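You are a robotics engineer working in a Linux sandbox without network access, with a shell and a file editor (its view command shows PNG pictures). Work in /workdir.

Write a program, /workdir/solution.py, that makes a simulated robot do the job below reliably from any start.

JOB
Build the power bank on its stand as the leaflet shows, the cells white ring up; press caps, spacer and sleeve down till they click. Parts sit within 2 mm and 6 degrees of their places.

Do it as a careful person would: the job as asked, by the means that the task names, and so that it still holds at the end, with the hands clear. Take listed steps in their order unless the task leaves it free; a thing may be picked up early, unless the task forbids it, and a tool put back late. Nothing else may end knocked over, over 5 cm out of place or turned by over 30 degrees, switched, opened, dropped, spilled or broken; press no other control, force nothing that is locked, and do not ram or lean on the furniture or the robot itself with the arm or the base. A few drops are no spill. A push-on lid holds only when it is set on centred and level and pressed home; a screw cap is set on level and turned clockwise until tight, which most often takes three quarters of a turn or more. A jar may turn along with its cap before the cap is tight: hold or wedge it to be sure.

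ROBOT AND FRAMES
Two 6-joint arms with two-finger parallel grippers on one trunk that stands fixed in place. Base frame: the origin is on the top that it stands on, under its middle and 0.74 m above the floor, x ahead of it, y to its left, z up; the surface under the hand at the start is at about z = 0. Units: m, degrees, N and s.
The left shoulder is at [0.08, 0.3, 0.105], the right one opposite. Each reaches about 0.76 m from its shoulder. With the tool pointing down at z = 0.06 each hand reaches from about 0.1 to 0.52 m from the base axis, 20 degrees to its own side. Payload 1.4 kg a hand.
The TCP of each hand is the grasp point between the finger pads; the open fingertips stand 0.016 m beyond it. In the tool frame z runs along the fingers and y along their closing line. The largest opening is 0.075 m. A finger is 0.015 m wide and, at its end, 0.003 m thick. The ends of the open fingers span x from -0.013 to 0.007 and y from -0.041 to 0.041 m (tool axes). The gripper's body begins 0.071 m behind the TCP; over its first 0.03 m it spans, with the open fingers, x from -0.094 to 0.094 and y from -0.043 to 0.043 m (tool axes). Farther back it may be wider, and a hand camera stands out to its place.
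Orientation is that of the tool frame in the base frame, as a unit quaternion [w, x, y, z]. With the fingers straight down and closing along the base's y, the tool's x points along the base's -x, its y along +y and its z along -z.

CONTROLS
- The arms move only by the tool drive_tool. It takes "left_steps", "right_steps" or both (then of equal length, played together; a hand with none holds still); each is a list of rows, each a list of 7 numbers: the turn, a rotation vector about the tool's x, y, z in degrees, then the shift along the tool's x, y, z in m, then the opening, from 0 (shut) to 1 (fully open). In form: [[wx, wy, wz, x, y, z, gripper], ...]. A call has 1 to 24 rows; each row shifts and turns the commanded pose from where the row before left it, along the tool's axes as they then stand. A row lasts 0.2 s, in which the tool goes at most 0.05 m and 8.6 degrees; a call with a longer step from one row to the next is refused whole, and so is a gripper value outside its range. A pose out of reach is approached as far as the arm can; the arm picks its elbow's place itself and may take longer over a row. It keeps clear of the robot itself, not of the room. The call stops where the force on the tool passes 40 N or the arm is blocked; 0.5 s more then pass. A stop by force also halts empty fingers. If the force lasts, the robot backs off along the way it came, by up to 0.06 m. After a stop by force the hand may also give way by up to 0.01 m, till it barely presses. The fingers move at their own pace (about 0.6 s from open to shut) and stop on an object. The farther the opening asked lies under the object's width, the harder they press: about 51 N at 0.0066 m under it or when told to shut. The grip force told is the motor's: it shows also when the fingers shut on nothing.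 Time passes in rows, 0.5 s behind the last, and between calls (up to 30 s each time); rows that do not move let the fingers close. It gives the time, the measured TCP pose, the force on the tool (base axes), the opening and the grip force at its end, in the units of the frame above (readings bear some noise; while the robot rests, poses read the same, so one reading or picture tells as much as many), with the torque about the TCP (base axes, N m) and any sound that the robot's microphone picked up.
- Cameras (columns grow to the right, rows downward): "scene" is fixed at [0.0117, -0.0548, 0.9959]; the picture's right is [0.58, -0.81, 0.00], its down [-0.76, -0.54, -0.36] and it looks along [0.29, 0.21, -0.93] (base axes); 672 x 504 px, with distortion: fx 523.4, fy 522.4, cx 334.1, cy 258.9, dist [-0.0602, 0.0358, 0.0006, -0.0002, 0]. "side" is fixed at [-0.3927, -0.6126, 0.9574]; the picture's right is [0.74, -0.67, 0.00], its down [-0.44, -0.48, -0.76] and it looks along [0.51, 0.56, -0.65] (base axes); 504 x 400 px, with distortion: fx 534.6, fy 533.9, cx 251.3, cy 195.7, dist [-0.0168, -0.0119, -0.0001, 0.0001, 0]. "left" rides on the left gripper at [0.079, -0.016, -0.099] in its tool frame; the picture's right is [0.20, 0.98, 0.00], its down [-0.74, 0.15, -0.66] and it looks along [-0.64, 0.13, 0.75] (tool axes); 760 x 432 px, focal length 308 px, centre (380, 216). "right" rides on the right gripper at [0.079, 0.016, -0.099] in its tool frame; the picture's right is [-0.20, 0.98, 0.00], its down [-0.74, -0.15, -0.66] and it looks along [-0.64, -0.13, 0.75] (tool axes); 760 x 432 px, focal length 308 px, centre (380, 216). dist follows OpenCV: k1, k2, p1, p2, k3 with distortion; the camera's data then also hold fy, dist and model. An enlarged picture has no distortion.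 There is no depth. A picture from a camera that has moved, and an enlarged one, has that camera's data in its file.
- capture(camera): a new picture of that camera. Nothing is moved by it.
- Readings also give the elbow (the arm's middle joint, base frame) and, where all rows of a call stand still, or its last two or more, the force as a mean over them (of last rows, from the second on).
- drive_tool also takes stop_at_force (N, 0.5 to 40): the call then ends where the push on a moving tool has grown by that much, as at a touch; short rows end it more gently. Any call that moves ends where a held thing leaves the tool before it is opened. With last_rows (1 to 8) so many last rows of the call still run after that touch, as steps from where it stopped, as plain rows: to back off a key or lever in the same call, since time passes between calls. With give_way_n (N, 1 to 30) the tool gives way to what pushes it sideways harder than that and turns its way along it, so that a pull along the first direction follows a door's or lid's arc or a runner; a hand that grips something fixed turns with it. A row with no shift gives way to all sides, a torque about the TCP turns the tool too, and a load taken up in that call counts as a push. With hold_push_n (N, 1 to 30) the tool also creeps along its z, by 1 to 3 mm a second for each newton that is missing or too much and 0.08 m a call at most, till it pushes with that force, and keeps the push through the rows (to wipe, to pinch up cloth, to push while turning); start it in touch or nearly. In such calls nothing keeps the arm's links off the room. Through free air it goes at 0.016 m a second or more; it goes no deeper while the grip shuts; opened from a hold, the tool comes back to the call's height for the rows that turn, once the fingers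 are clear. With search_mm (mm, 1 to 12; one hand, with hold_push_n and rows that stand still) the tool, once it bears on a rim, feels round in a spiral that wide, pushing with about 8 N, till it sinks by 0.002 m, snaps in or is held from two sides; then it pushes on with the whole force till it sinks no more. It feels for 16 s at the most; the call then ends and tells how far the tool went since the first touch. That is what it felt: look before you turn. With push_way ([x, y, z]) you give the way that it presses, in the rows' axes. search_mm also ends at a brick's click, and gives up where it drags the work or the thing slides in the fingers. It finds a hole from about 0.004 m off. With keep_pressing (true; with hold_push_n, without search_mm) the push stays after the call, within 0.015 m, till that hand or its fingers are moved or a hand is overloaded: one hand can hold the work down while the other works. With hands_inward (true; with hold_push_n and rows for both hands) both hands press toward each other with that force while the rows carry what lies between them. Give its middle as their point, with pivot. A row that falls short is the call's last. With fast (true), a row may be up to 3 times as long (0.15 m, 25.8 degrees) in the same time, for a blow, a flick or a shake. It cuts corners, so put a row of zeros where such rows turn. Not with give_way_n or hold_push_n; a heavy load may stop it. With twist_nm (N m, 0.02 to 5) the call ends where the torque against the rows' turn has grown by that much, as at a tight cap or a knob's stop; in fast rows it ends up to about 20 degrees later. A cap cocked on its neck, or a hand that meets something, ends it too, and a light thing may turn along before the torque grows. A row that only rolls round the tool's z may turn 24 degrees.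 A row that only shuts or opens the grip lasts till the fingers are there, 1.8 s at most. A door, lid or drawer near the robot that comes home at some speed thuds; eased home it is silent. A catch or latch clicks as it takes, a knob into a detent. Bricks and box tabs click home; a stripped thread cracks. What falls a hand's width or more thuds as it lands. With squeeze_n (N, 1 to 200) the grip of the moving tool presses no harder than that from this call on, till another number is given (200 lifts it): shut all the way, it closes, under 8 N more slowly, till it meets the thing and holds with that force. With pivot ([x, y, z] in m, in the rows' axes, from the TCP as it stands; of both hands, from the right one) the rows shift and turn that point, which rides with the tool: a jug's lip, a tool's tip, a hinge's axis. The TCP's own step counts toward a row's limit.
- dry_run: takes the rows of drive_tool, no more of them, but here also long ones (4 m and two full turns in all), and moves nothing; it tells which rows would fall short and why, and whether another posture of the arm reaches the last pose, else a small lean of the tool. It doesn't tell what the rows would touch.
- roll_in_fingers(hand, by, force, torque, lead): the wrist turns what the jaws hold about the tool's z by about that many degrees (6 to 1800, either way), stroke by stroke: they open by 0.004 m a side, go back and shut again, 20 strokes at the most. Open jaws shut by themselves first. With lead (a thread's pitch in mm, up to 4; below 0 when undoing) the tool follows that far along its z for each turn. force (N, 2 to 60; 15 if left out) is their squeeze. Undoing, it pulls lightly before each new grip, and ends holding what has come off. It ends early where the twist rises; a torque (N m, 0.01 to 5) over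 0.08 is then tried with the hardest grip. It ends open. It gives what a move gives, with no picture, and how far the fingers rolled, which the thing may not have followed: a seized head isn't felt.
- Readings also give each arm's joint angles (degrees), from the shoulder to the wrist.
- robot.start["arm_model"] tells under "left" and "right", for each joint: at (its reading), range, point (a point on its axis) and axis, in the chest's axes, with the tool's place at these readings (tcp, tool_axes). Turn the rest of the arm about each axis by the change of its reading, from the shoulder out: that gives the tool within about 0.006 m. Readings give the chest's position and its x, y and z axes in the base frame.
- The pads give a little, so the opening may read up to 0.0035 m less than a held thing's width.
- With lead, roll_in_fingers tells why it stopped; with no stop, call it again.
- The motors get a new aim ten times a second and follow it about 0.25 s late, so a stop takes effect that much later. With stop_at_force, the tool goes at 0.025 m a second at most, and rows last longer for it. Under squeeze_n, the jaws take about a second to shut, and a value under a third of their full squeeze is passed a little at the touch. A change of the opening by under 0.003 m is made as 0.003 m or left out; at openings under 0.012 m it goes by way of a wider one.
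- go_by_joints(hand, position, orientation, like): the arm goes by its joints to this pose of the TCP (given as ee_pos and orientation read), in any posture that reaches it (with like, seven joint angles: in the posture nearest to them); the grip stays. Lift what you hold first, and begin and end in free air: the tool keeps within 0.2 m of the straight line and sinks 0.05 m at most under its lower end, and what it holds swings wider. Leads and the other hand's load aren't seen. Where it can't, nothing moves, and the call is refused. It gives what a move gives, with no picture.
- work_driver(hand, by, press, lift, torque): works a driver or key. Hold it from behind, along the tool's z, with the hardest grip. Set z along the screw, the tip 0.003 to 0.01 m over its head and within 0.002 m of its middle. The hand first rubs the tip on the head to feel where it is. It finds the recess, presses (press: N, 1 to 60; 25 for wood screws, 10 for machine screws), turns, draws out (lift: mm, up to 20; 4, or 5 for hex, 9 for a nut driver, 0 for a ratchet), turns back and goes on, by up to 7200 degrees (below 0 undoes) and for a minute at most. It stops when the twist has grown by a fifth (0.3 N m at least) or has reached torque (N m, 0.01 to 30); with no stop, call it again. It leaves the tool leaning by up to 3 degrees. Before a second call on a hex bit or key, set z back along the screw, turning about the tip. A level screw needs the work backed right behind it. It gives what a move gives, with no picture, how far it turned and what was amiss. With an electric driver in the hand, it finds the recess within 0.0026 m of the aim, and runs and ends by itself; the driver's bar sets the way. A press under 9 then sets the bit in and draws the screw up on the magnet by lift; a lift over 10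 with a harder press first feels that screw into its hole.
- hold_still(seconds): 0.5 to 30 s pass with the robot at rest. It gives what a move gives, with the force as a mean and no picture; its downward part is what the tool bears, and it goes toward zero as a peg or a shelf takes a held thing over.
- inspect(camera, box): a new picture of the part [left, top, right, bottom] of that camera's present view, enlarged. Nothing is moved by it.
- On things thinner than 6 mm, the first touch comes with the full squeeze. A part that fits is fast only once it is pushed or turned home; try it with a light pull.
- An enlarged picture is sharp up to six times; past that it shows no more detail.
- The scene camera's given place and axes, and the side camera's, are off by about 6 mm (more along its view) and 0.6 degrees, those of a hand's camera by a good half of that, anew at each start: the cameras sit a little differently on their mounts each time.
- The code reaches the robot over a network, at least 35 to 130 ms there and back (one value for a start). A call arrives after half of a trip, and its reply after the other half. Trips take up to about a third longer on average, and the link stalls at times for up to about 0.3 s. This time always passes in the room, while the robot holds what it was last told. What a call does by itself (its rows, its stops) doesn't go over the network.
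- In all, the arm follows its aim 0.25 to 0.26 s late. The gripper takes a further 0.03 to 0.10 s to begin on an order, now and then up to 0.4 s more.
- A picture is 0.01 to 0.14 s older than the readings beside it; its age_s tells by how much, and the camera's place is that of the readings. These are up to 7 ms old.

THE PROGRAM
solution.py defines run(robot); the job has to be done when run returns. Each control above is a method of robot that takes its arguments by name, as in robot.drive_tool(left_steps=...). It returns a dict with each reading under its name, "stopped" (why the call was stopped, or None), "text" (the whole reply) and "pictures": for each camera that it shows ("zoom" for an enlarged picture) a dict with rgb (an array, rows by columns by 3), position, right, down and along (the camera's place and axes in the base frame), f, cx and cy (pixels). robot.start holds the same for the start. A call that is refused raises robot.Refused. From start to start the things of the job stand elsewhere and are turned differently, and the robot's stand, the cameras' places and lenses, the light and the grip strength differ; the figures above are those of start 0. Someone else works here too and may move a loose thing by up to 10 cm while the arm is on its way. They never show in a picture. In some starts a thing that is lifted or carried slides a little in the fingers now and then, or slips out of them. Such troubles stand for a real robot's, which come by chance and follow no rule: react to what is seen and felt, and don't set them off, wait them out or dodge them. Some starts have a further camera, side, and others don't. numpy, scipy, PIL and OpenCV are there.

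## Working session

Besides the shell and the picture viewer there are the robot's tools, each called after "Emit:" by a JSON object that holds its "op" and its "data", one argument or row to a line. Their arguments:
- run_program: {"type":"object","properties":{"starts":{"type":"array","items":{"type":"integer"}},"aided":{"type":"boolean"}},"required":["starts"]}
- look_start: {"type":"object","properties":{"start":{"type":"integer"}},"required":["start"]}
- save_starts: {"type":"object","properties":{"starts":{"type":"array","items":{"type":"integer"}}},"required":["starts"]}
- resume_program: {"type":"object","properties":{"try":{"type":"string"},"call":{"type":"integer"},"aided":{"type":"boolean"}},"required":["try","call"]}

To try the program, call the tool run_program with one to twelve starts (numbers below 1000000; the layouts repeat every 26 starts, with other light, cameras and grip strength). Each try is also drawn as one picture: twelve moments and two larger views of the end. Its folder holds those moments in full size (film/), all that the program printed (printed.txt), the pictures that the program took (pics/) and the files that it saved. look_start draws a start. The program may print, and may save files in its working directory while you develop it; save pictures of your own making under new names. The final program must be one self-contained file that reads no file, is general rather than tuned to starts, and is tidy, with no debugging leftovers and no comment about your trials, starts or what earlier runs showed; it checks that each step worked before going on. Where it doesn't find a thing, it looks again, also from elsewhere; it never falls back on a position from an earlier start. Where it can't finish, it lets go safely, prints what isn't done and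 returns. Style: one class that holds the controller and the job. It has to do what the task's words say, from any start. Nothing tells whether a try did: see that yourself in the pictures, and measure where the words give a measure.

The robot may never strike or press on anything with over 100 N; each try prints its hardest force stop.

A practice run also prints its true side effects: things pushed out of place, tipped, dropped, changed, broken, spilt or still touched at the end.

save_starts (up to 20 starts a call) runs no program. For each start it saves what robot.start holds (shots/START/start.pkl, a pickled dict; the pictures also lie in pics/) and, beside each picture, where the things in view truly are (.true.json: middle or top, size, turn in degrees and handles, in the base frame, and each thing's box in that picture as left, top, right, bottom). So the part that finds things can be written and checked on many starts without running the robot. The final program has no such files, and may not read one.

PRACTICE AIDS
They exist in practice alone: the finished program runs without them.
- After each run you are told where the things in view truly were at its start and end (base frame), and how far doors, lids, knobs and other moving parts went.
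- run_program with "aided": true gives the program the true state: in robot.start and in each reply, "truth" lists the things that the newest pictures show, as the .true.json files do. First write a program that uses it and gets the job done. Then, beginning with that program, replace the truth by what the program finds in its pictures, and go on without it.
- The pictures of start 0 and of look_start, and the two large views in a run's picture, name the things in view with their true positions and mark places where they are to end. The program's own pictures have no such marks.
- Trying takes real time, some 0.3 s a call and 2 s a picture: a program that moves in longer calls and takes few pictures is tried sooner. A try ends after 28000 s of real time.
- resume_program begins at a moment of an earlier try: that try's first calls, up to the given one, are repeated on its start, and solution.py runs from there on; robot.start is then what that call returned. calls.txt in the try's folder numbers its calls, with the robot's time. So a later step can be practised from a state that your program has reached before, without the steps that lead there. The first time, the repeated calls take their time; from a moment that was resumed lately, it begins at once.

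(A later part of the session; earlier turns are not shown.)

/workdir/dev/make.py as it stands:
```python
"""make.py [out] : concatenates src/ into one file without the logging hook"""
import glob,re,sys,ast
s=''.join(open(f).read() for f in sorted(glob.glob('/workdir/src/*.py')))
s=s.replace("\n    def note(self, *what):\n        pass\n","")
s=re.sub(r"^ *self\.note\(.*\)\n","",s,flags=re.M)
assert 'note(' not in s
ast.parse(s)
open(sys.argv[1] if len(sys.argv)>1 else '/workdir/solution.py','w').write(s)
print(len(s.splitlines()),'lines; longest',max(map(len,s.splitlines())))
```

```bash
cd /workdir; cat src/i_handle.py
```

```text
    # ------------------------------------------------------------ handling

    def look(self, hand, things, zoom=True):
        view = self.photograph(hand.camera, things if zoom else ())
        return [self.observe(view, thing) for thing in things]

    def feel(self, view, thing, least, *slips):
        """Observes a held thing that may have slid in the fingers, by so many times the usual slip."""
        return self.observe(view, thing, least, [finger_spread(thing.pose, SLIP * k ** 2) for k in slips])

    def regard(self, hand, X, asides):
        """Takes the held thing to the pose X, or so far aside of it, and looks how it sits in the fingers."""
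        thing = hand.held
        postures = [self.posture(hand, shift(z=abs(aside) / 4) @ X @ shift(y=aside) @ inv(thing.pose)) for aside in asides]
        for q in sorted(postures, key=lambda q: excess(0.012 - self.clearance(hand, q), 0.004) + np.abs(q - hand.read).sum()):
            self.travel(hand, q)
            if self.feel(self.photograph(hand.camera, [thing]), thing, 0.68, 0.4, 1.5):
                return
            if self.feel(self.photograph(hand.camera), thing, 0.75, 2.5):
                return
        raise Trouble(f'the {thing.kind} sits badly in the fingers')

    def watch(self, hand):
        """Looks at the held thing close to its place, where the dark foot cap is lost in its own shadow."""
        thing, guides = hand.held, self.guides(hand.held)
        view = self.photograph(hand.camera, [thing] + guides[:1])
        if thing.kind != 'foot cap':
            self.feel(view, thing, 0.7, 0.05, 1)
        return [self.observe(view, guide) for guide in guides]

    def lose(self, hand):
        thing, hand.held = hand.held, None
        self.miss(thing)

    def unsure(self, thing, across, up, tilt, spin):
        """Widens the estimate of a thing at rest: mm and degrees in the base's axes."""
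        X = self.pose(thing)
        self.loosen(thing, level_spread(X, across, across, up, tilt, tilt, 0.01 if thing.kind == 'cell' and X[2, 2] > 0.7 else spin))

    def rise(self, hand, height):
        self.glide(hand, shift(z=height) @ self.pose(hand), 0.04)

    def hover(self, hand, thing, grip, height):
        """Takes the hand to a height over its grip, and makes sure that the thing is still there."""
        self.attempt = (hand.name, self.pose(thing) @ grip)
        self.park(self.mate(hand))
        self.travel(hand, self.posture(hand, shift(z=height + min(2 * self.doubt(hand, thing), 0.03)) @ self.pose(thing) @ grip))
        if self.doubt(hand, hand.camera) > 0.003:
            self.study_fingers(hand)
        self.unsure(thing, 3, 0.3, 0.2, 3)
        view = self.photograph(hand.camera)
        if not self.observe(view, thing, 0.6, (STILL, level_spread(self.pose(thing), 8, 8, 5, 0.5, 0.5, 3))):
            self.attempt = None
            self.miss(thing)
            raise Trouble(f'the {thing.kind} is not where it was')

    def centre(self, hand, thing, above, within):
        """Brings the open fingers to a pose over the thing, evenly on both sides of it."""
        self.move(hand, [self.posture(hand, above())], 0.3)
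        self.look(hand, [thing])
        for _ in range(3):
            if abs(offset(above(), self.pose(hand))[1]) < within:
                break
            self.approach(hand, self.posture(hand, above()))

    def pick(self, hand, thing, grip, skew):
        part, width, askew, entry = thing.part, span(thing.shape, grip), abs(skew[1, 2]), grip @ skew
        depth = depth_of(self.pose(thing), thing.shape, entry) + askew * 0.015
        widths = np.minimum(width + np.array([0.03, 0.024, 0.019, 0.014]), 0.03 if askew else 0.075)
        q = np.array([self.posture(hand, shift(z=z) @ self.pose(thing) @ entry) for z in (0, 0.015, 0.03)])
        near = [thing] + self.built() * (thing.parent is self.stand)
        hand.opening = max(widths, key=lambda w: min(self.clearance(hand, q, near, w).min(), 0.005) + 0.05 * w)
        self.hover(hand, thing, entry, min(depth, 0.04) + 0.03)
        self.centre(hand, thing, lambda: shift(z=depth + 0.012) @ self.pose(thing) @ entry, 0.2 * (hand.opening - width))
        self.lower(hand, shift(z=askew * hand.opening / 2) @ self.pose(thing) @ entry, (0.7 if part.thin else 2.5) * MM)
        if askew:
            self.glide(hand, shift(z=-0.003) @ self.pose(thing) @ entry, 0.012, scatter=None)
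        self.grip(hand, 0, squeeze_n=part.squeeze)
        self.note('width', thing, self.width(hand))
        if abs(self.width(hand) - width + 1 * MM) > 3 * MM:
            self.grip(hand, self.width(hand) + 0.012)
            self.rise(hand, depth + 0.02)
            raise Trouble(f'the {thing.kind} was not gripped well')
        X = inv(nudge(grip, offset(entry, self.relative(thing, hand)[0]) * [1, 0, 1, 0, 1, 0]))
        thing.home = None if thing.parent is self.stand or askew else self.pose(thing)
        self.restart(thing, hand, X, finger_spread(X, spread(1, 0.3, 1 + 3 * askew, 1 + 15 * askew, 1.5 + 10 * askew, 0.5)))
        hand.held, hand.bite = thing, self.width(hand)
        self.rise(hand, 0.025)

    def release(self, hand, parent, gap=0.007):
        """Opens the fingers and draws them up till they are clear of the thing."""
        thing, hand.held = hand.held, None
        depth = depth_of(self.pose(thing), thing.shape, inv(thing.pose))
        self.attach(thing, parent)
        self.grip(hand, self.width(hand) + gap)
        self.rise(hand, depth + 0.02)
        return thing

    def put_down(self, hand, spot):
        thing = hand.held
        self.attempt = (hand.name, spot @ inv(thing.pose))
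        self.travel(hand, self.posture(hand, shift(z=0.025) @ spot @ inv(thing.pose)))
        self.feel(self.photograph(hand.camera, [thing]), thing, 0.68, 0.4, 1.5)
        self.glide(hand, shift(z=0.008) @ spot @ inv(thing.pose))
        self.glide(hand, shift(z=-0.005) @ spot @ inv(thing.pose), 0.012, scatter=None)
        X = self.pose(thing)
        self.release(hand, None, 0.012)
        self.settle(hand, thing, shift(*(X - spot)[:2, 3]) @ spot)

    def settle(self, hand, thing, X):
        """Looks where a thing that was let go at the pose X has come to rest."""
        self.restart(thing, None, X, STILL)
        self.unsure(thing, 5, 0.4, 0.3, 3)
        if not self.look(hand, [thing], zoom=False)[0]:
            self.miss(thing)
            raise Trouble(f'the {thing.kind} is not where it was set down')

    def relabel(self, thing, T):
        """Gives the thing other axes in which it has the same shape."""
        self.redefine(thing, thing.parent, thing.pose @ T, adjoint(inv(T)) @ np.eye(len(self.cov))[thing.slot])

    # ------------------------------------------------------------ the lying sleeve

    def hook(self, hand, sleeve, end, dip, pinch):
        """Tips up that end of the lying sleeve with one finger, and pinches its wall."""
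        hand.opening = BITE * np.tan(DIPS[dip]) + 0.012
        self.hover(hand, sleeve, end @ BEFORE[dip, pinch], 0.03)
        self.centre(hand, sleeve, lambda: self.pose(sleeve) @ end @ BEFORE[dip, pinch], 0.002)
        X = self.pose(sleeve) @ end
        self.glide(hand, X @ HOOKED[dip, pinch], 0.015)
        self.note('hooked', offset(X @ HOOKED[dip, pinch], self.pose(hand)))
        self.follow(hand, [self.posture(hand, X @ hooking(DIPS[dip], share) @ PINCHES[pinch]) for share in eased(16)], None)
        self.grip(hand, 0, squeeze_n=sleeve.part.squeeze)
        self.note('width', sleeve, self.width(hand))
        self.restart(sleeve, hand, inv(end @ RIM @ PINCHES[pinch]), spread(2, 0.5, 3, 2, 3, 1))
        hand.held, hand.bite, sleeve.home = sleeve, 0.0, None
        self.rise(hand, 0.02)
        if not self.feel(self.photograph(hand.camera), sleeve, 0.6, 0, 1):
            self.grip(hand, hand.opening + 0.03)
            self.lose(hand)
            raise Trouble('the sleeve was not caught')

    def lay_down(self, hand, spot, end, dip, pinch):
        """Sets the far edge of the pinched sleeve on the table and lowers it about that edge."""
        sleeve, X = hand.held, spot @ end
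        self.travel(hand, self.posture(hand, shift(z=0.02) @ X @ TIPPED[dip, pinch]))
        self.glide(hand, shift(z=-0.002) @ X @ TIPPED[dip, pinch], 0.02, scatter=None)
        hand.held = None
        self.restart(sleeve, None, spot, STILL)
        self.grip(hand, BITE * np.tan(DIPS[dip]) + 0.012)
        self.follow(hand, [self.posture(hand, X @ hooking(DIPS[dip], share) @ PINCHES[pinch]) for share in 1 - eased(16)], None)
        self.glide(hand, X @ BEFORE[dip, pinch])
        self.rise(hand, 0.03)
        self.settle(hand, sleeve, spot)

    def stand_up(self, sleeve):
        """Sets the lying sleeve upright. Where its top end is hard to get at, it is first laid down the other way round."""
        for hand in self.hands:
            self.park(hand)
        self.read_label(self.photograph(self.scene, [sleeve]), sleeve)
        costs = np.array([self.hook_costs(sleeve, self.pose(sleeve) @ end) + extra for end, extra in zip(ENDS, (0, 12))])
        other_end, h, dip, pinch = np.unravel_index(costs.argmin(), costs.shape)
        self.note('HOOK', other_end, h, dip, pinch, costs.min() / 1000, costs[1 - other_end].min() / 1000)
        hand = self.hands[h]
        self.hook(hand, sleeve, ENDS[other_end], dip, pinch)
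        if other_end:
            spot, dip = self.turning_spot(hand, pinch)
            self.lay_down(hand, spot, ENDS[1], dip, pinch)
        else:
            self.put_down(hand, self.resting_spot(hand))

    # ------------------------------------------------------------ fitting

    def guides(self, thing):
        """The built parts that show the thing's place: of the cells, the two that are nearest to it."""
        cells = sorted(self.built('cell'), key=lambda t: np.linalg.norm(self.relative(t, thing)[0][:2, 3]))
        return [t for kind in thing.part.guides for t in (cells[:2] if kind == 'cell' else self.built(kind)) if t is not thing]

    def place_of(self, thing, seat, height=0.0):
        """The thing's pose at a height over its seat, going by where the part that takes it really sits."""
        base = self.built(thing.part.guides[0])[0]
        origin, stand = self.pose(base) @ inv(base.seat), self.pose(self.stand)
        axes = stand @ turn(EZ, yaw_of(inv(stand) @ origin)) @ seat
        return frame(axes[:3, :3], apply(origin, seat[:3, 3] + EZ * thing.part.lead)) @ shift(z=height - thing.part.lead)

    def misfit(self, thing, seat):
        """How far the thing is off its seat: sideways at its worse end, in height, and in tilt."""
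        miss = offset(self.place_of(thing, seat), self.pose(thing))
        self.note('misfit', thing, miss)
        return sideways(miss, thing.shape), miss[2], np.linalg.norm(miss[3:5])

    def crossing(self, hand, entry, q):
        """The posture, and the held thing's miss, when the shoulder alone lowers it from q to its entry."""
        q = q.copy()
        for _ in range(3):
            X = forward(hand.base, np.array([q, q + [0, 1e-4, 0, 0, 0, 0]]) + hand.error.sum(0))
            z = (inv(entry) @ X @ hand.held.pose)[:, 2, 3]
            q[1] -= z[0] * 1e-4 / (z[1] - z[0])
        return q, offset(entry, forward(hand.base, q + hand.error.sum(0)) @ hand.held.pose)

    def align(self, hand, seat):
        """Sets all joints but the shoulder for the entry, so that the last descent needs that joint alone.
        Each round turns just the joints whose own scatter is less than the miss that they mend."""
        thing = hand.held
        weights = np.array([1, 1, 0, 0.03, 0.03, lever(thing.shape)]) / MM
        goal = self.posture(hand, self.place_of(thing, seat, thing.part.lead) @ inv(thing.pose))
        goal[1] -= 0.008 / self.reach(hand)
        for attempt in range(12):
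            self.approach(hand, goal)
            self.watch(hand)
            entry = self.place_of(thing, seat, thing.part.lead)
            posture, miss = self.crossing(hand, entry, hand.read)
            self.note('align', thing, miss, sideways(miss, thing.shape))
            if sideways(miss, thing.shape) < (0.7 + 0.05 * attempt) * MM and np.linalg.norm(miss[3:5]) < 1.3 * DEG:
                break
            rates = np.array([self.crossing(hand, entry, hand.read + 1e-3 * e)[1] - miss for e in np.eye(6)]).T / 1e-3
            goal = hand.read + best_turns(rates * weights[:, None], miss * weights)
            gap = (self.crossing(hand, entry, goal)[0][1] - goal[1]) * self.reach(hand)
            if not 0.0055 < gap < 0.013:
                goal[1] += (gap - 0.008) / self.reach(hand)
        return posture[1]

    def push(self, hand):
        return self.reading[hand.name + '_contact_force'][2]

    def sink(self, hand, seat, shoulder):
        """Lowers the held thing by the shoulder, past the given angle, till it is in or bears on something."""
        part, shoulder_only = hand.held.part, np.eye(6)[1]
        self.follow(hand, hand.read + np.outer(eased(8), shoulder_only * (shoulder - hand.read[1] + part.sink / self.reach(hand))), None)
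        for _ in range(8):
            inside = self.misfit(hand.held, seat)[1] < part.lead - part.sink + 0.5 * MM
            if inside or self.push(hand) > (8 if part.sink > 2 * MM else 3):
                break
            self.send(hand, [hand.aim + shoulder_only * 0.003 / self.reach(hand)])

    def insert(self, hand, seat):
        """Brings the held thing down onto its seat; lifts it again where it lands on a rim."""
        thing, part = hand.held, hand.held.part
        self.attempt = (hand.name, self.place_of(thing, seat) @ inv(thing.pose))
        for _ in range(3):
            self.regard(hand, self.place_of(thing, seat, part.lead + 0.02), (0.065, -0.065))
            view = self.photograph(hand.camera)
            if not any([self.observe(view, guide, 0.6, (STILL, SHOVE) if guide is self.stand else (STILL,)) for guide in self.guides(thing)]):
                raise Trouble('the stand is not in sight')
            self.sink(hand, seat, self.align(hand, seat))
            self.watch(hand)
            aside, height, _ = self.misfit(thing, seat)
            if aside < 1.6 * MM if part.sink <= 2 * MM else aside < 3.5 * MM and height < part.lead - part.sink / 2:
                if part.lead > 0.01:
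                    self.glide(hand, self.place_of(thing, seat, -0.004) @ inv(thing.pose), 0.015, scatter=None)
                return
            self.rise(hand, max(part.lead - height, 0) + 0.015)
        raise Trouble(f'the {thing.kind} does not go in')

    def press(self, hand):
        """Sends the command on down past what the tool bears on, till it clicks or pushes hard enough."""
        X, clicks = forward(hand.base, hand.aim), self.clicks
        step = np.clip(0.07 * self.reach(hand) ** 2, 0.004, 0.012)
        self.unsure(self.stand, 1, 0, 0, 0.5)
        try:
            for depth in np.arange(1, 15) * step:
                self.send(hand, [inverse(hand.base, shift(z=-depth) @ X)] * 2)
                self.note('press', depth, self.push(hand) / 1000, self.pose(hand)[2, 3])
                if self.clicks > clicks or self.push(hand) > 32:
                    break
            self.send(hand, [inverse(hand.base, shift(z=-d) @ X) for d in np.linspace(depth, 0, 4)[1:]])
        except Trouble:
            if 'force' not in str(self.reading['stopped']):
                raise

    def tap(self, hand, thing, grip, along):
        """Presses a cap home with the fingertips, so far along it from its middle."""
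        height, gap = np.multiply(thing.part.press, MM)
        corners = apply(grip, [(6 * MM, 0, TIP), (-5 * MM, 0, TIP)])
        touch = shift(*(EZ * height - corners[corners[:, 2].argmin()]) * (np.abs(grip[:3, 2]) > 0.1) + EX * along) @ grip
        self.grip(hand, gap, squeeze_n=20)
        self.glide(hand, shift(z=0.012) @ self.pose(thing) @ touch)
        self.look(hand, self.guides(thing)[:1] + [thing] * (thing.kind != 'foot cap'))
        self.lower(hand, shift(z=0.002) @ self.pose(thing) @ touch, 0.01)
        self.glide(hand, shift(z=-0.004) @ self.pose(thing) @ touch, 0.012, scatter=None)
        self.press(hand)
        self.rise(hand, 0.03)
        self.grip(hand, 0.045)

    def check(self, hand, thing, seat):
        """Looks whether the thing, let go, is on its seat. The foot cap doesn't show in the stand's dark pocket."""
        self.restart(thing, self.stand, inv(self.pose(self.stand)) @ self.place_of(thing, seat, 1 * MM), STILL)
        self.unsure(thing, 1.5, 2.5, 2, 1.5)
        if thing.kind == 'foot cap':
            return self.look(hand, [self.stand])[0]
        view = self.photograph(hand.camera, self.guides(thing) + [thing])
        for guide in self.guides(thing):
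            self.observe(view, guide)
        if not self.observe(view, thing, 0.6, (STILL, spread(5, 5, 5, 6, 5, 0.01 if thing.kind == 'cell' else 5))):
            self.miss(thing)
            raise Trouble(f'the {thing.kind} is not where it was let go')
        aside, height, tilt = self.misfit(thing, seat)
        return aside < 2.5 * MM and height < 3 * MM and tilt < 4 * DEG

    def fit(self, hand, seat):
        """Fits the held thing. A part that snaps in is home when it has clicked, any other when it is seen to be."""
        thing, part, clicks, grip = hand.held, hand.held.part, self.clicks, inv(hand.held.pose)
        self.insert(hand, seat)
        if part.press == 'held' and self.clicks == clicks:
            self.press(hand)
        self.release(hand, self.stand)
        home = self.clicks > clicks or self.check(hand, thing, seat)
        if part.press:
            for along in (0, 0.3, -0.3) * (home and part.press != 'held'):
                if self.clicks == clicks:
                    self.tap(hand, thing, grip, along * (thing.shape.high[0] - 0.006))
            home = self.clicks > clicks
        self.note('fitted', thing, home, self.clicks - clicks)
        if not home:
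            raise Trouble(f'the {thing.kind} is not home')
        thing.seat = seat
        if part.press:
            self.restart(thing, self.stand, seat, spread(0.3, 0.3, 0.3, 0.3, 0.2, 0.3))
        else:
            self.expect(self.stand, thing, seat, 0.6, 0.6, 0.6, 1, 0.5, 0.7)

    # ------------------------------------------------------------ the job

    def loose(self, part):
        """The loose parts of a kind; where none is known, it is looked for from ever other places."""
        for bearings in LOOKOUTS:
            if things := [t for t in self.found(part.kind) if t.seat is None]:
                return things
            self.look_around(bearings)
        raise Trouble(f'no {part.kind} is in sight')

    def fetch(self, part):
        """Gets a loose part of this kind into a hand that can fit it; gives the hand and the seat."""
        things = self.loose(part)
        for _ in range(6):
            if part.kind == 'sleeve' and self.pose(things[0])[2, 2] < 0.7:
                self.stand_up(things[0])
                continue
            leg = min((self.plan(t) for t in things), key=lambda leg: leg.cost)
            self.note('plan', leg)
            things = [leg.thing]
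            self.relabel(leg.thing, leg.turn)
            self.pick(leg.hand, leg.thing, leg.grip, leg.skew)
            if leg.spot is None:
                return leg.hand, leg.seat
            self.put_down(leg.hand, leg.spot)
        raise Trouble(f'the {part.kind} cannot be brought to the stand')

    def look_around(self, bearings):
        """Swings the folded arms to the bearings, and looks what has gone from its place and where it is."""
        for hand, bearing in zip(self.hands, bearings):
            self.park(hand, bearing)
        views = [self.kept(self.photograph(hand.camera)) for hand in self.hands] + [self.overview()]
        for thing in self.found():
            if thing.parent is None and self.gone(views[-1], thing):
                self.miss(thing)
        self.search(views)
        for thing in self.things:
            if thing.last is not None or thing.pose is None and thing.part.seats:
                self.track_down(thing, views)

    def let_go(self):
        """Draws the hands back from whatever they are close to, and sets down what they hold."""
        for hand in self.hands:
            if hand.held and self.width(hand) < 0.4 * hand.bite:
                self.lose(hand)
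            if self.clearance(hand, hand.read) < 0:
                self.rise(hand, 0.03)
            if hand.held:
                self.put_down(hand, self.resting_spot(hand) if hand.held.home is None else hand.held.home)

    def recover(self):
        """After a trouble: notes the grip that failed, and frees the hands."""
        self.failures += [self.attempt] * bool(self.attempt)
        self.attempt = None
        self.let_go()
        if any(t.last is not None for t in self.things):
            self.look_around(LOOKOUTS[0])

    def install(self, part):
        for attempt in range(8):
            try:
                if attempt:
                    self.recover()
                return self.fit(*self.fetch(part))
            except (Trouble, self.robot.Refused) as trouble:
                print(f'{part.kind}: {trouble}')
                self.note('TROUBLE', str(trouble))
        raise Trouble(f'the {part.kind} could not be fitted')

    def build(self):
        for part in PARTS.values():
            while len(self.built(part.kind)) < len(part.seats):
                self.install(part)
                self.note('done', part)

    def withdraw(self):
        """Sets down whatever is still held, and folds the arms."""
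        for _ in range(3):
            try:
                self.let_go()
                for hand in self.hands:
                    self.park(hand)
                return
            except (Trouble, self.robot.Refused) as trouble:
                print(f'withdrawing: {trouble}')

    def note(self, *what):
        pass

    def run(self):
        try:
            self.survey()
            self.build()
        except (Trouble, self.robot.Refused) as trouble:
            print(f'Giving up: {trouble}.')
        self.withdraw()
        missing = [part.kind for part in PARTS.values() if len(self.built(part.kind)) < len(part.seats)]
        print('Not fitted: ' + ', '.join(missing) + '.' if missing else 'The power bank is built.')


def run(robot):
    PowerBankBuilder(robot).run()
```

```bash
cd /workdir; python3 dev/make.py; wc -l solution.py; cat dev/dbg.py dev/sol_full.py dev/sol_drop.py dev/why.py dev/lib.py dev/mk.py; cat dev/mock.py
```

```text
2019 lines; longest 173
2019 solution.py
from lib import *
import lib,os
U=np.array([MM]*3+[DEG]*3)
class Counter:
    def __init__(s,robot,n=0): s._r=robot; s.n=n; s.start=robot.start; s.Refused=robot.Refused; s.last=robot.start; s.truth={}
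    def __getattr__(s,k):
        f=getattr(s._r,k)
        def g(**kw):
            s.n+=1; r=f(**kw)
            if r.get('truth'): s.seen=r['truth']
            if 'text' in r and k not in('inspect','capture'):
                t=[l for l in r['text'].split('\n') if not l.startswith(('left_','right_','chest','clock','truth','stops so far')) and 'allow a turn' not in l]
                if any(t): LOG('   TEXT',' | '.join(t)[:300])
            return r
        return g
_log=[None]
def LOG(*a):
    if _log[0] is None: _log[0]=open('log.txt','w')
    print(*a,file=_log[0],flush=True)
def f2(a,n=2): return '['+' '.join(f'{x:.{n}f}' for x in np.ravel(a))+']'
def pack(v): return Record(**{**{k:x for k,x in v.__dict__.items() if k not in('tints','coarse')},'image':cv2.imencode('.jpg',np.clip(v.image*.8,0,255).astype(np.uint8),[1,97,cv2.IMWRITE_JPEG_SAMPLING_FACTOR,cv2.IMWRITE_JPEG_SAMPLING_FACTOR_444])[1]})
class Dev(PowerBankBuilder):
    keep=True
    def __init__(s,robot):
        super().__init__(Counter(robot)); s.obs=[]
    def note(s,what,*a):
        n=s.robot.n
        if what in('observe','fingers','adopt'):
            view,thing,Z,fit,good=a
            LOG(n,what,thing.kind,getattr(view.camera,'name','kept'),'f%d'%view.f,'OK' if good else 'NO',*(['None'] if fit is None else ['m%.2f s%.2f'%(fit.match,fit.share),f2(offset(Z,fit.pose)/U,1)]))
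            if s.keep and view.image.shape[0]<1000:
                if not hasattr(view,'id'):
                    view.id=len(glob.glob('view*.jpg')); cv2.imwrite('view%03d.jpg'%view.id,np.clip(view.image[...,::-1]*.8,0,255).astype(np.uint8),[1,96])
                with open('obs.pkl','ab') as f: pickle.dump(dict(n=n,id=view.id,f=view.f,centre=view.centre,kind=thing.kind,Z=Z,fit=fit,good=good,held=any(thing.parent is h for h in s.hands),built=getattr(thing,'seat',None) is not None,
                    blockers=[(Y,next((k for k in MODELS if MODELS[k] is m),None) or m.bodies[0][0][0,1]*2-.00036,g) for Y,m,g in (s.blockers(view,thing,Z) if what!='fingers' else [])]),f)
        elif what=='closeup':
            if s.keep:
                s.views=[pack(v) for v in a[1]+a[2]+a[3]]; s.extra=(s.things.index(a[0]) if False else [t is a[0] for t in s.things].index(True),a[4],s.true(a[0])); s.snap('close%d'%n); s.views=None
        elif what=='route': LOG(n,'route',a[0].name,'%.1f'%(a[1]*1e3),f2(np.array(a[2])[:,:3]/DEG,0))
        elif what=='plan':
            l=a[0]; LOG(n,'PLAN',l.thing.kind,f2(s.pose(l.thing)[:3,3]*1e3,0),l.hand.name,'cross'*int(abs(l.grip[0,1])>.5)+' SKEW'*int(l.skew[1,2]!=0),'lean %.0f z %.0f cost %.1f'%(np.arctan2(l.grip[:3,2]@np.cross(l.grip[:3,1],EZ),-l.grip[2,2])/DEG,l.grip[2,3]*1e3,l.cost),'seat %.0f/%d'%(l.seat[0,3]*1e3,l.seat[0,0]) if l.spot is None else 'spot '+f2(l.spot[:3,3]*1e3,0))
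        elif what=='misfit': LOG(n,what,a[0].kind,f2(a[1]/U,1),'F',f2([s.push(h) for h in s.hands if h.held],1))
        elif what=='done': s.tell(a[0].kind); s.snap('%s%d'%(a[0].kind.replace(' ',''),len(s.built(a[0].kind))))
        else: LOG(n,what,*[x.kind if hasattr(x,'kind') else f2(x/U) if np.shape(x)==(6,) else f2(x*1e3,0) if np.shape(x)==(3,) else '%.2f'%(x*1e3) if isinstance(x,float) else x for x in a])
    def follow(s,hand,goals,scatter=2.,**o):
        r0=hand.read
        try: super().follow(hand,goals,scatter,**o)
        finally: LOG(s.robot.n,'   mv',hand.name[0],len(goals),'t%.0f'%s.reading['clock'],'d',f2((goals[-1]-r0)/DEG,1),'miss',f2((hand.read-goals[-1])/DEG),'F',f2(s.reading[hand.name+'_contact_force'],1))
    def send(s,hand,aims,**o):
        r0,a0=hand.read,hand.aim
        try: super().send(hand,aims,**o)
        finally:
            if s.keep:
                with open('moves.pkl','ab') as f: pickle.dump(dict(n=s.robot.n,hand=hand.name,r0=r0,a0=a0,aims=np.array(aims),r1=hand.read,held=hand.held and hand.held.kind,F=s.reading[hand.name+'_contact_force'],T=s.reading[hand.name+'_torque'],who=[sys._getframe(k).f_code.co_name for k in (1,2,3,4)],stop=s.reading['stopped'],sag=hand.sag,fr=hand.friction,t=s.reading['clock']),f)
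    def search(s,views):
        if not isinstance(s.robot,Record):
            s.views=[pack(v) for v in views]
            s.snap('search%d'%s.robot.n); s.views=None
        return super().search(views)
    def true(s,t):
        T=[u for u in getattr(s.robot,'seen',None) or [] if KIND.get(u['name'])==t.kind]
        if not T or t.pose is None: return None
        c=apply(s.pose(t),t.shape.middle); u=min(T,key=lambda u:np.linalg.norm(c-u['centre']))
        LOG('   TRUTH',t.kind,f2(np.array(u['centre'])*1e3,0),'z',u['foot_top_z'],'yaw',u['yaw'],'tilt',u.get('tilt'),'| est',f2(c*1e3,0),'yaw %.0f tilt %.0f'%(yaw_of(s.pose(t))/DEG,tilt_of(s.pose(t))/DEG)); return u
    def identify(s,t,*a):
        r=super().identify(t,*a); LOG(s.robot.n,'IDENT',r); s.true(t); return r
    def tell(s,*kinds):
        T=getattr(s.robot,'seen',None)
        if not T: return
        st=[t for t in T if 'stand' in t['name']]
        if st: s.tstand=st[0]
        S=inv(flat(*s.tstand['centre'][:2],0,s.tstand['yaw']*DEG))
        for t in T:
            c=apply(S,t['centre'])
            if KIND.get(t['name']) in kinds and np.linalg.norm(c[:2])<.07: LOG('   TRUE',KIND[t['name']],f2(c*1e3,1),t['foot_top_z'],'yaw',(t['yaw']-s.tstand['yaw']+90)%180-90,'tilt',t.get('tilt'))
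    def snap(s,tag):
        r=s.robot; s.robot=None; s.n=r.n; fl=s.field; s.field=None; rd=s.reading; s.reading={k:v for k,v in rd.items() if k!='pictures'}
        pickle.dump(s.__dict__,open(f'state_{tag}.pkl','wb')); s.robot=r; s.field=fl; s.reading=rd; LOG('SNAP',tag,r.n)
    @classmethod
    def load(c,robot,path):
        s=c.__new__(c); s.__dict__=pickle.load(open(path,'rb')); s.robot=Counter(robot,s.n) if robot else Record(n=0)
        for t in s.things:
            t.shape=MODELS[t.kind]; t.part=PARTS[t.kind]
            if not hasattr(t,'seat'): t.seat=np.eye(4) if t.kind=='stand' else None if not t.built else min((x@F for x in t.part.seats for F in FLIPS),key=lambda X:np.abs(X-t.pose).sum())
        if not any(t.kind=='holder' for t in s.things): s.things.insert(7,s.new_node('holder',None,None,np.eye(6),shape=MODELS['holder'],part=PARTS['holder'],seat=None,last=None))
        s.__dict__.setdefault('clicks',0); s.__dict__.setdefault('failures',[]); s.__dict__.setdefault('attempt',None); s.__dict__.setdefault('cards',np.zeros(COLUMNS.shape[:2],bool))
        for t in s.things: t.__dict__.setdefault('last',None); t.__dict__.setdefault('tried',[])
        for h in s.hands:
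            h.__dict__.setdefault('anchored',True)
            if not hasattr(h,'lag_cov'): h.lag_cov=np.tile(np.diag([0.3 * DEG, 0.15 * DEG]) ** 2, (6, 1, 1))
        for v in getattr(s,'views',None) or []: v.image=cv2.imdecode(v.image,1).astype(np.float32)/.8
        if not robot: s.keep=False
        elif 'left_joint angles' in robot.start:
            old=s.reading; s.reading=robot.start
            d=max(np.abs(s.joints(h.name)-h.read).max()/DEG+100*abs(s.width(h)-old[h.name+'_width'])*5 for h in s.hands); LOG('LOAD diff %.2f'%d)
            assert d<2,'replay diverged %.1f'%d
            s.take_reading(robot.start)
        else: s.reading=dict(s.reading)
        return s

class Dropper(Dev):
    """opens the fingers somewhere on a carry"""
    chance=0.; rng=np.random.default_rng()
    def send(s,hand,aims,**o):
        who=[sys._getframe(k).f_code.co_name for k in (1,2,3,4) ]
        if hand.held and s.chance and ('rise' in who or 'travel' in who) and s.rng.random()<(s.chance*.25 if 'rise' in who else s.chance):
            k=s.rng.integers(min(3,len(aims)-1),len(aims)); rows=[]; keep=hand.opening; s.chance=0
            X=forward(hand.base,np.array([hand.aim]+list(aims[:k+2])))
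            for j,(A,B) in enumerate(zip(X,X[1:])):
                d=offset(A,B); rows.append([*(d[3:]/DEG).tolist(),*d[:3].tolist(),(keep if j<k-1 else s.width(hand)+.005)/.075])
            for f in range(0,len(rows),24): s.take_reading(s.robot.drive_tool(**{hand.name+'_steps':rows[f:f+24]}))
            hand.aim=aims[:k+2][-1]; hand.opening=s.width(hand); LOG(s.robot.n,'INJECT',who[2:],k,len(aims),s.reading['text'].count('thud'))
            s.lose(hand); raise Trouble('injected drop')
        return super().send(hand,aims,**o)
import sys; sys.path.insert(0,'/workdir/dev')
from dbg import *
def run(robot):
    b=Dev(robot); b.survey(); b.snap('survey')
    try: b.build()
    except Trouble as e: print(e)
import sys; sys.path.insert(0,'/workdir/dev')
from dbg import *
def run(robot):
    b=Dropper(robot); b.survey(); b.snap('survey')
    for kind in ['dust cap','cell','plate','board','dust cap','bridge','top cap','foot cap','cell','spacer']:
        part=PARTS[kind]
        try:
            things=[t for t in b.found(kind) if not hasattr(t,'done')]
            leg=min((b.plan(t) for t in things),key=lambda l:l.cost); b.note('plan',leg); t=leg.thing; t.done=1
            b.relabel(t,leg.turn); b.pick(leg.hand,t,leg.grip,leg.skew)
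            b.chance=1
            X=b.pose(b.stand)@leg.seat@shift(y=.065,z=.035+part.lead) if leg.spot is None else shift(z=.06)@leg.spot
            b.travel(leg.hand,b.posture(leg.hand,X@inv(t.pose)))
        except (Trouble,robot.Refused) as e: LOG('TROUBLE',e)
        b.chance=0
        try:
            b.recover()
            if t.pose is not None and kind in('plate','board','cell'):
                leg=b.plan(t); b.note('plan',leg)
                if leg.cost<40:
                    b.relabel(t,leg.turn); b.pick(leg.hand,t,leg.grip,leg.skew); b.put_down(leg.hand,b.resting_spot(leg.hand)); b.true(t)
        except (Trouble,robot.Refused) as e:
            LOG('TROUBLE2',e)
            try: b.let_go()
            except (Trouble,robot.Refused) as e: LOG('TROUBLE3',e)
        for t in b.things:
            if t.last is not None: t.last=None; t.pose=shift(z=-1) if t.pose is None else t.pose; t.done=1
from mk import *
def why(b,t,n=4):
    part=t.part; X=b.pose(t)@symmetries(t.kind,b.pose(t))[:,None]@part.grips; S=b.strain(X,.025); w=part.width+.012; C=b.crowding(X,.025,S.copy(),[t],w)
    for i in np.argsort((S+.2*C).ravel())[:n]:
        h,f,k=np.unravel_index(i,S.shape); hand=b.hands[h]; q=inverse(hand.base,X[f,k])
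        hb=hand_balls(w); c,r,s=arm_balls(hand.base,np.nan_to_num(q),hb); D={'room':room_distance(b.room(),c)+.005}
        for j,(Y,R,H) in enumerate(FIXTURES): D['fix%d'%j]=prism_distance(Y,(R,R),H,c)-np.minimum(r,.015)+(np.arange(len(r))>=len(hb))*(j==2+h)
        for o in b.found():
            if o is not t: D[o.kind+str(o.slot.start)]=prism_distance(b.pose(o),o.shape.high,o.shape.high[2],c)
        m=min(D,key=lambda m:(D[m]-r-s).min()); j=(D[m]-r-s).argmin()
        print(hand.name,f,k,f2(X[f,k][:3,2]),'%.1f %.1f'%(S[h,f,k],C[h,f,k]),f2(q/DEG,0),m,'%.0f'%((D[m]-r-s)[j]*1e3),f2(hb[j]*1e3,0) if j<len(hb) else 'arm%d'%(j-len(hb)),f2(c[j]*1e3,0))
    print('seat',b.seat_costs(t)[1].min(1).round(0))
if __name__=='__main__':
    b=mock(sys.argv[1])
    for t in b.found(sys.argv[2]):
        if t.seat is None: print(f2(b.pose(t)[:3,3]*1e3,0)); why(b,t)
import glob,pickle,time,sys
import linecache
_src=''.join(open(_f).read() for _f in sorted(glob.glob('/workdir/src/*.py'))); linecache.cache['ALL']=(len(_src),None,_src.splitlines(True),'ALL'); exec(compile(_src,'ALL','exec'))
np.set_printoptions(precision=3,suppress=True,linewidth=200)
from mont import mont
from tr import truth
KIND={'steel assembly stand':'stand','black foot cap':'foot cap','copper contact plate':'plate','white cell spacer':'spacer','purple round cell':'cell','red cell bridge':'bridge','green charger board':'board','blue metal sleeve':'sleeve','grey top cap':'top cap','orange dust cap':'dust cap'}
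def rpose(r,h):
    w,x,y,z=r[h+'_orientation']; return frame(Rotation.from_quat([x,y,z,w]).as_matrix(),r[h+'_ee_pos'])
def mkview(c,gain=None):
    g=table_gain(c['rgb']) if gain is None else gain
    if g is None: g=np.ones(3,np.float32)
    return Record(image=c['rgb'].astype(np.float32)*g.astype(np.float32),f=c['f'],centre=np.array([c['cx'],c['cy']])-.5,pose=camera_pose(c),gain=g)
def draw(v,items,k=1,gamma=1):
    im=(255*np.clip(v.image[...,::-1]/255,0,1)**gamma).astype(np.uint8)
    if k!=1: im=cv2.resize(im,None,fx=k,fy=k,interpolation=cv2.INTER_CUBIC)
    im=np.ascontiguousarray(im)
    for it in items:
        X,sh=it[:2]; P=outline(v,X,sh,4/k,it[2] if len(it)>2 else ())[0]
        for p in np.round((pixels(v,apply(X,P))+.5)*k-.5).astype(int): im[p[1],p[0]]=(0,255,255)
    return im
def cropat(v,X,im,half,k=1):
    c=pixels(v,X[:3,3])*k; return cv2.getRectSubPix(im,(2*half[0],2*half[1]),(float(round(c[0])),float(round(c[1]))))
def tpose(t):
    k=KIND[t['name']]; x,y,z=t['centre']
    if k=='sleeve' and t['foot_top_z'][1]-t['foot_top_z'][0]<.05:
        return flat(x,y,.0147,t['yaw']*DEG)@turn(EX,np.pi/2)@shift(z=-.043)
    return flat(x,y,t['foot_top_z'][0],t['yaw']*DEG)
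"""mk.py RUN [from-part] : redo the survey from saved views with the present code, then mock the build"""
from mock import *
def resurvey(run):
    d='/workdir/runs/'+run; b=Dev.load(None,sorted(glob.glob(d+'/state_search*.pkl'),key=os.path.getmtime)[0]); V=b.views; b.search(V)
    for v in V: b.carve(v)
    b.views=None; b.__class__=Mock; b.robot=Fake(b); return b
def skip(b,upto):
    for p in PARTS.values():
        if p.kind==upto: break
        for t,seat in zip([t for t in b.things if t.kind==p.kind],p.seats): b.restart(t,b.stand,seat,spread(*[.3]*6)); t.seat=seat
if __name__=='__main__':
    for run in sys.argv[2:]:
        LOG('==',run); b=resurvey(run); skip(b,sys.argv[1])
        try: b.install(PARTS[sys.argv[1]]) if sys.argv[1]=='sleeve' else b.build()
        except Trouble as e: print(e)
from ana import *
import dbg
dbg._log[0]=open('/tmp/mock.log','w')
import inspect
exec(inspect.getsource(inverse).replace('def inverse','def inverse2').replace('0.98','0.9999'))
class Fake:
    Refused=KeyError
    def __init__(s,b):
        s.b=b; s.n=0; s.r=dict(b.reading); s.cmd={h.name:forward(h.base,h.aim) for h in b.hands}; s.q={h.name:h.read.copy() for h in b.hands}
    def go_by_joints(s,**kw): return dict(s.r,text='')
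    def drive_tool(s,**kw):
        s.n+=1
        for h in BASES:
            rows=kw.get(h+'_steps',[]); assert len(rows)<=24
            for r in rows:
                assert np.linalg.norm(r[:3])<=8.6 and np.linalg.norm(r[3:6])<=.05 and 0<=r[6]<=1,r
                s.cmd[h]=nudge(s.cmd[h],np.r_[r[3:6],np.array(r[:3])*DEG]); c=inverse2(BASES[h],s.cmd[h])
                if not slack(c)>-1.5*DEG: LOG('OUT OF REACH',f2(c/DEG)); s.r['text']='out of reach'; s.cmd[h]=forward(BASES[h],s.q[h]); return dict(s.r)
                s.q[h]=np.clip(s.q[h],c-FRICTION,c+FRICTION); s.r['clock']+=.2
                s.r[h+'_width']=r[6]*.075 if r[6] else getattr(s.b,'expected',0)
            q=s.q[h]/DEG*SIGNS[h]+[0,0,90,0,90,0]; s.r[h+'_joint angles']=list(np.insert(q,2,0).round(1))
        s.r['text']=''; s.r['stopped']=None; return dict(s.r)
class Mock(Dev):
    def photograph(s,camera,things=()): s.robot.n+=1; return Record(camera=camera)
    def read_label(s,v,t): pass
    def study_fingers(s,h): pass
    def press(s,hand): s.clicks+=1
    def observe(s,view,thing,least=.6,moves=None): s.expect(view.camera,thing,s.relative(view.camera,thing)[0],.2,.2,.2,.2,.2,.2); return True
    def carve(s,v): pass
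    def pick(s,hand,thing,*a,**k): s.expected=span(thing.shape,a[0]); return super().pick(hand,thing,*a,**k)
    def snap(s,t): pass
def mock(path):
    b=Mock.load(None,path); b.robot=Fake(b); return b
```

Emit:
{"op": "run_program", "data": {
  "starts": [12,13]
}}

```text
start 12: the program ran to its end; ended at 975 s after 567 calls; force stops 0; side effects: none; picture: runs/041_start12/film.png
truly, at the start (base frame, m): steel assembly stand middle [0.3, 0.054, 0.009], turned -86.0 degrees; copper contact plate middle [0.289, 0.25, 0.015], turned -79.0 degrees; purple round cell middle [0.375, -0.334, 0.033], turned -40.0 degrees; purple round cell middle [0.448, 0.116, 0.033], turned 129.0 degrees; purple round cell middle [0.461, 0.014, 0.033], turned -138.0 degrees; purple round cell middle [0.289, -0.227, 0.033], turned 108.0 degrees; purple round cell middle [0.157, -0.133, 0.033], turned 105.0 degrees; red cell bridge middle [0.114, 0.181, 0.008], turned -105.0 degrees; green charger board middle [0.399, 0.271, 0.018], turned -79.0 degrees; black foot cap middle [0.234, 0.24, 0.018], turned -79.0 degrees; white cell spacer middle [0.207, -0.143, 0.011], turned -87.0 degrees; blue metal sleeve middle [0.468, -0.231, 0.015], turned -60.0 degrees; grey top cap middle [0.129, 0.036, 0.004], turned 1.0 degrees; orange dust cap middle [0.185, -0.039, 0.005], turned 155.0 degrees; orange dust cap middle [0.404, 0.048, 0.005], turned -66.0 degrees; long parts board middle [0.317, 0.256, 0.007], turned -79.0 degrees
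truly, at the end (base frame, m): steel assembly stand middle [0.298, 0.062, 0.009], turned -86.0 degrees; copper contact plate middle [0.298, 0.062, 0.021], turned 94.0 degrees; purple round cell middle [0.296, 0.083, 0.055], turned -39.0 degrees; purple round cell middle [0.3, 0.02, 0.055], turned 53.0 degrees; purple round cell middle [0.297, 0.062, 0.055], turned 159.0 degrees; purple round cell middle [0.295, 0.104, 0.055], turned 91.0 degrees; purple round cell middle [0.299, 0.041, 0.055], turned -12.0 degrees; red cell bridge middle [0.298, 0.062, 0.087], turned -86.0 degrees; green charger board middle [0.298, 0.062, 0.095], turned 93.0 degrees; black foot cap middle [0.298, 0.062, 0.019], turned 94.0 degrees; white cell spacer middle [0.298, 0.062, 0.032], turned -86.0 degrees; blue metal sleeve middle [0.298, 0.062, 0.062], turned 94.0 degrees; grey top cap middle [0.298, 0.062, 0.105], turned 93.0 degrees; orange dust cap middle [0.299, 0.036, 0.108], turned -87.0 degrees; orange dust cap middle [0.296, 0.088, 0.108], turned -86.0 degrees; new socket board middle [0.289, -0.355, 0.015], turned -90.0 degrees
bridge: the right arm was stopped: out of reach
bridge: the right arm was stopped: out of reach
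bridge: the right arm was stopped: out of reach
dust cap: the dust cap was not gripped well
dust cap: the dust cap is not where it was
dust cap: the dust cap sits badly in the fingers
The power bank is built.

start 13: the program ran to its end; ended at 781 s after 473 calls; force stops 0; side effects: none; picture: runs/041_start13/film.png
truly, at the start (base frame, m): steel assembly stand middle [0.32, 0.365, 0.009], turned -83.0 degrees; copper contact plate middle [0.284, 0.54, 0.015], turned -88.0 degrees; purple round cell middle [0.415, 0.171, 0.033], turned -16.0 degrees; purple round cell middle [0.463, 0.354, 0.033], turned 68.0 degrees; purple round cell middle [0.237, 0.084, 0.033], turned -167.0 degrees; purple round cell middle [0.299, 0.093, 0.033], turned 53.0 degrees; purple round cell middle [0.139, 0.125, 0.033], turned 67.0 degrees; red cell bridge middle [0.059, 0.49, 0.008], turned 117.0 degrees; green charger board middle [0.396, 0.544, 0.018], turned -88.0 degrees; black foot cap middle [0.228, 0.538, 0.018], turned -88.0 degrees; white cell spacer middle [0.406, 0.316, 0.011], turned -86.0 degrees; blue metal sleeve middle [0.421, 0.042, 0.015], turned 88.0 degrees; grey top cap middle [0.186, 0.245, 0.004], turned 5.0 degrees; orange dust cap middle [0.169, 0.165, 0.005], turned -176.0 degrees; orange dust cap middle [0.465, 0.149, 0.005], turned 39.0 degrees; teal phone back middle [0.324, -0.19, 0.031], turned -90.0 degrees
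truly, at the end (base frame, m): steel assembly stand middle [0.32, 0.365, 0.009], turned -83.0 degrees; copper contact plate middle [0.319, 0.365, 0.021], turned -83.0 degrees; purple round cell middle [0.317, 0.386, 0.055], turned 4.0 degrees; purple round cell middle [0.315, 0.407, 0.055], turned -94.0 degrees; purple round cell middle [0.325, 0.324, 0.055], turned -169.0 degrees; purple round cell middle [0.32, 0.365, 0.055], turned 28.0 degrees; purple round cell middle [0.322, 0.344, 0.055], turned 128.0 degrees; red cell bridge middle [0.32, 0.366, 0.087], turned 96.0 degrees; green charger board middle [0.32, 0.365, 0.095], turned -84.0 degrees; black foot cap middle [0.32, 0.365, 0.019], turned -83.0 degrees; white cell spacer middle [0.32, 0.365, 0.032], turned -83.0 degrees; blue metal sleeve middle [0.32, 0.365, 0.062], turned -84.0 degrees; grey top cap middle [0.32, 0.365, 0.105], turned -84.0 degrees; orange dust cap middle [0.317, 0.391, 0.108], turned 97.0 degrees; long parts board middle [0.312, 0.541, 0.007], turned -88.0 degrees; teal phone back middle [0.324, -0.19, 0.031], turned -90.0 degrees
The power bank is built.
```

View /workdir/runs/041_start13/film.png

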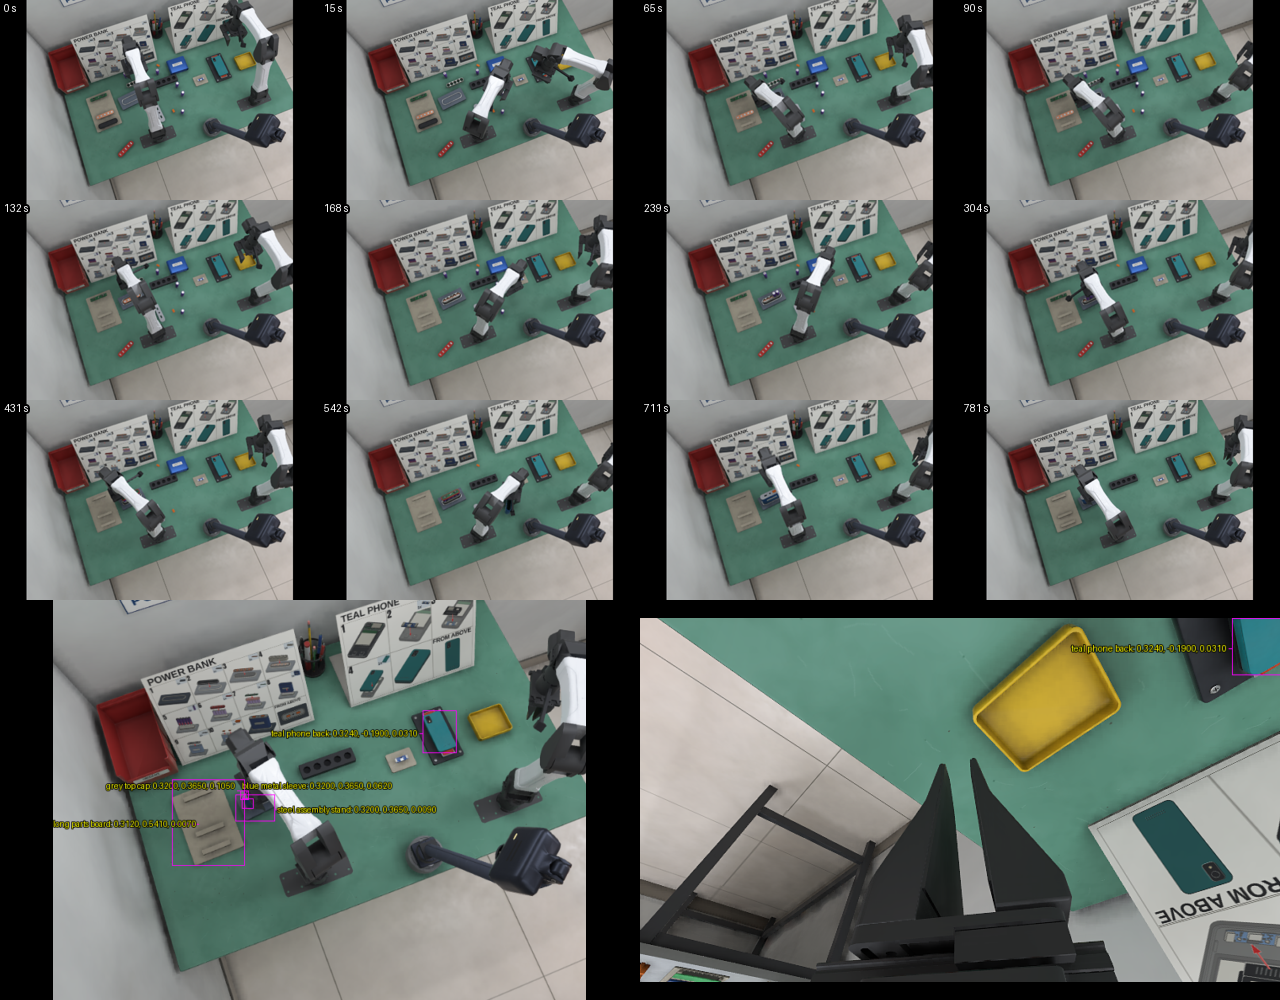

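```bash
cd /workdir; cp solution.py dev/fallback_041.py; ls runs/041_start12 | head; grep -n -i "reach" runs/041_start12/calls.txt | head -5 | cut -c1-400; head -5 runs/041_start12/calls.txt | cut -c1-300
```

```text
calls.txt
film
film.png
pics
printed.txt
solution.py
1 0.8 s go_by_joints
2 3.3 s drive_tool
3 3.4 s inspect
4 3.5 s inspect
5 4.3 s go_by_joints
```

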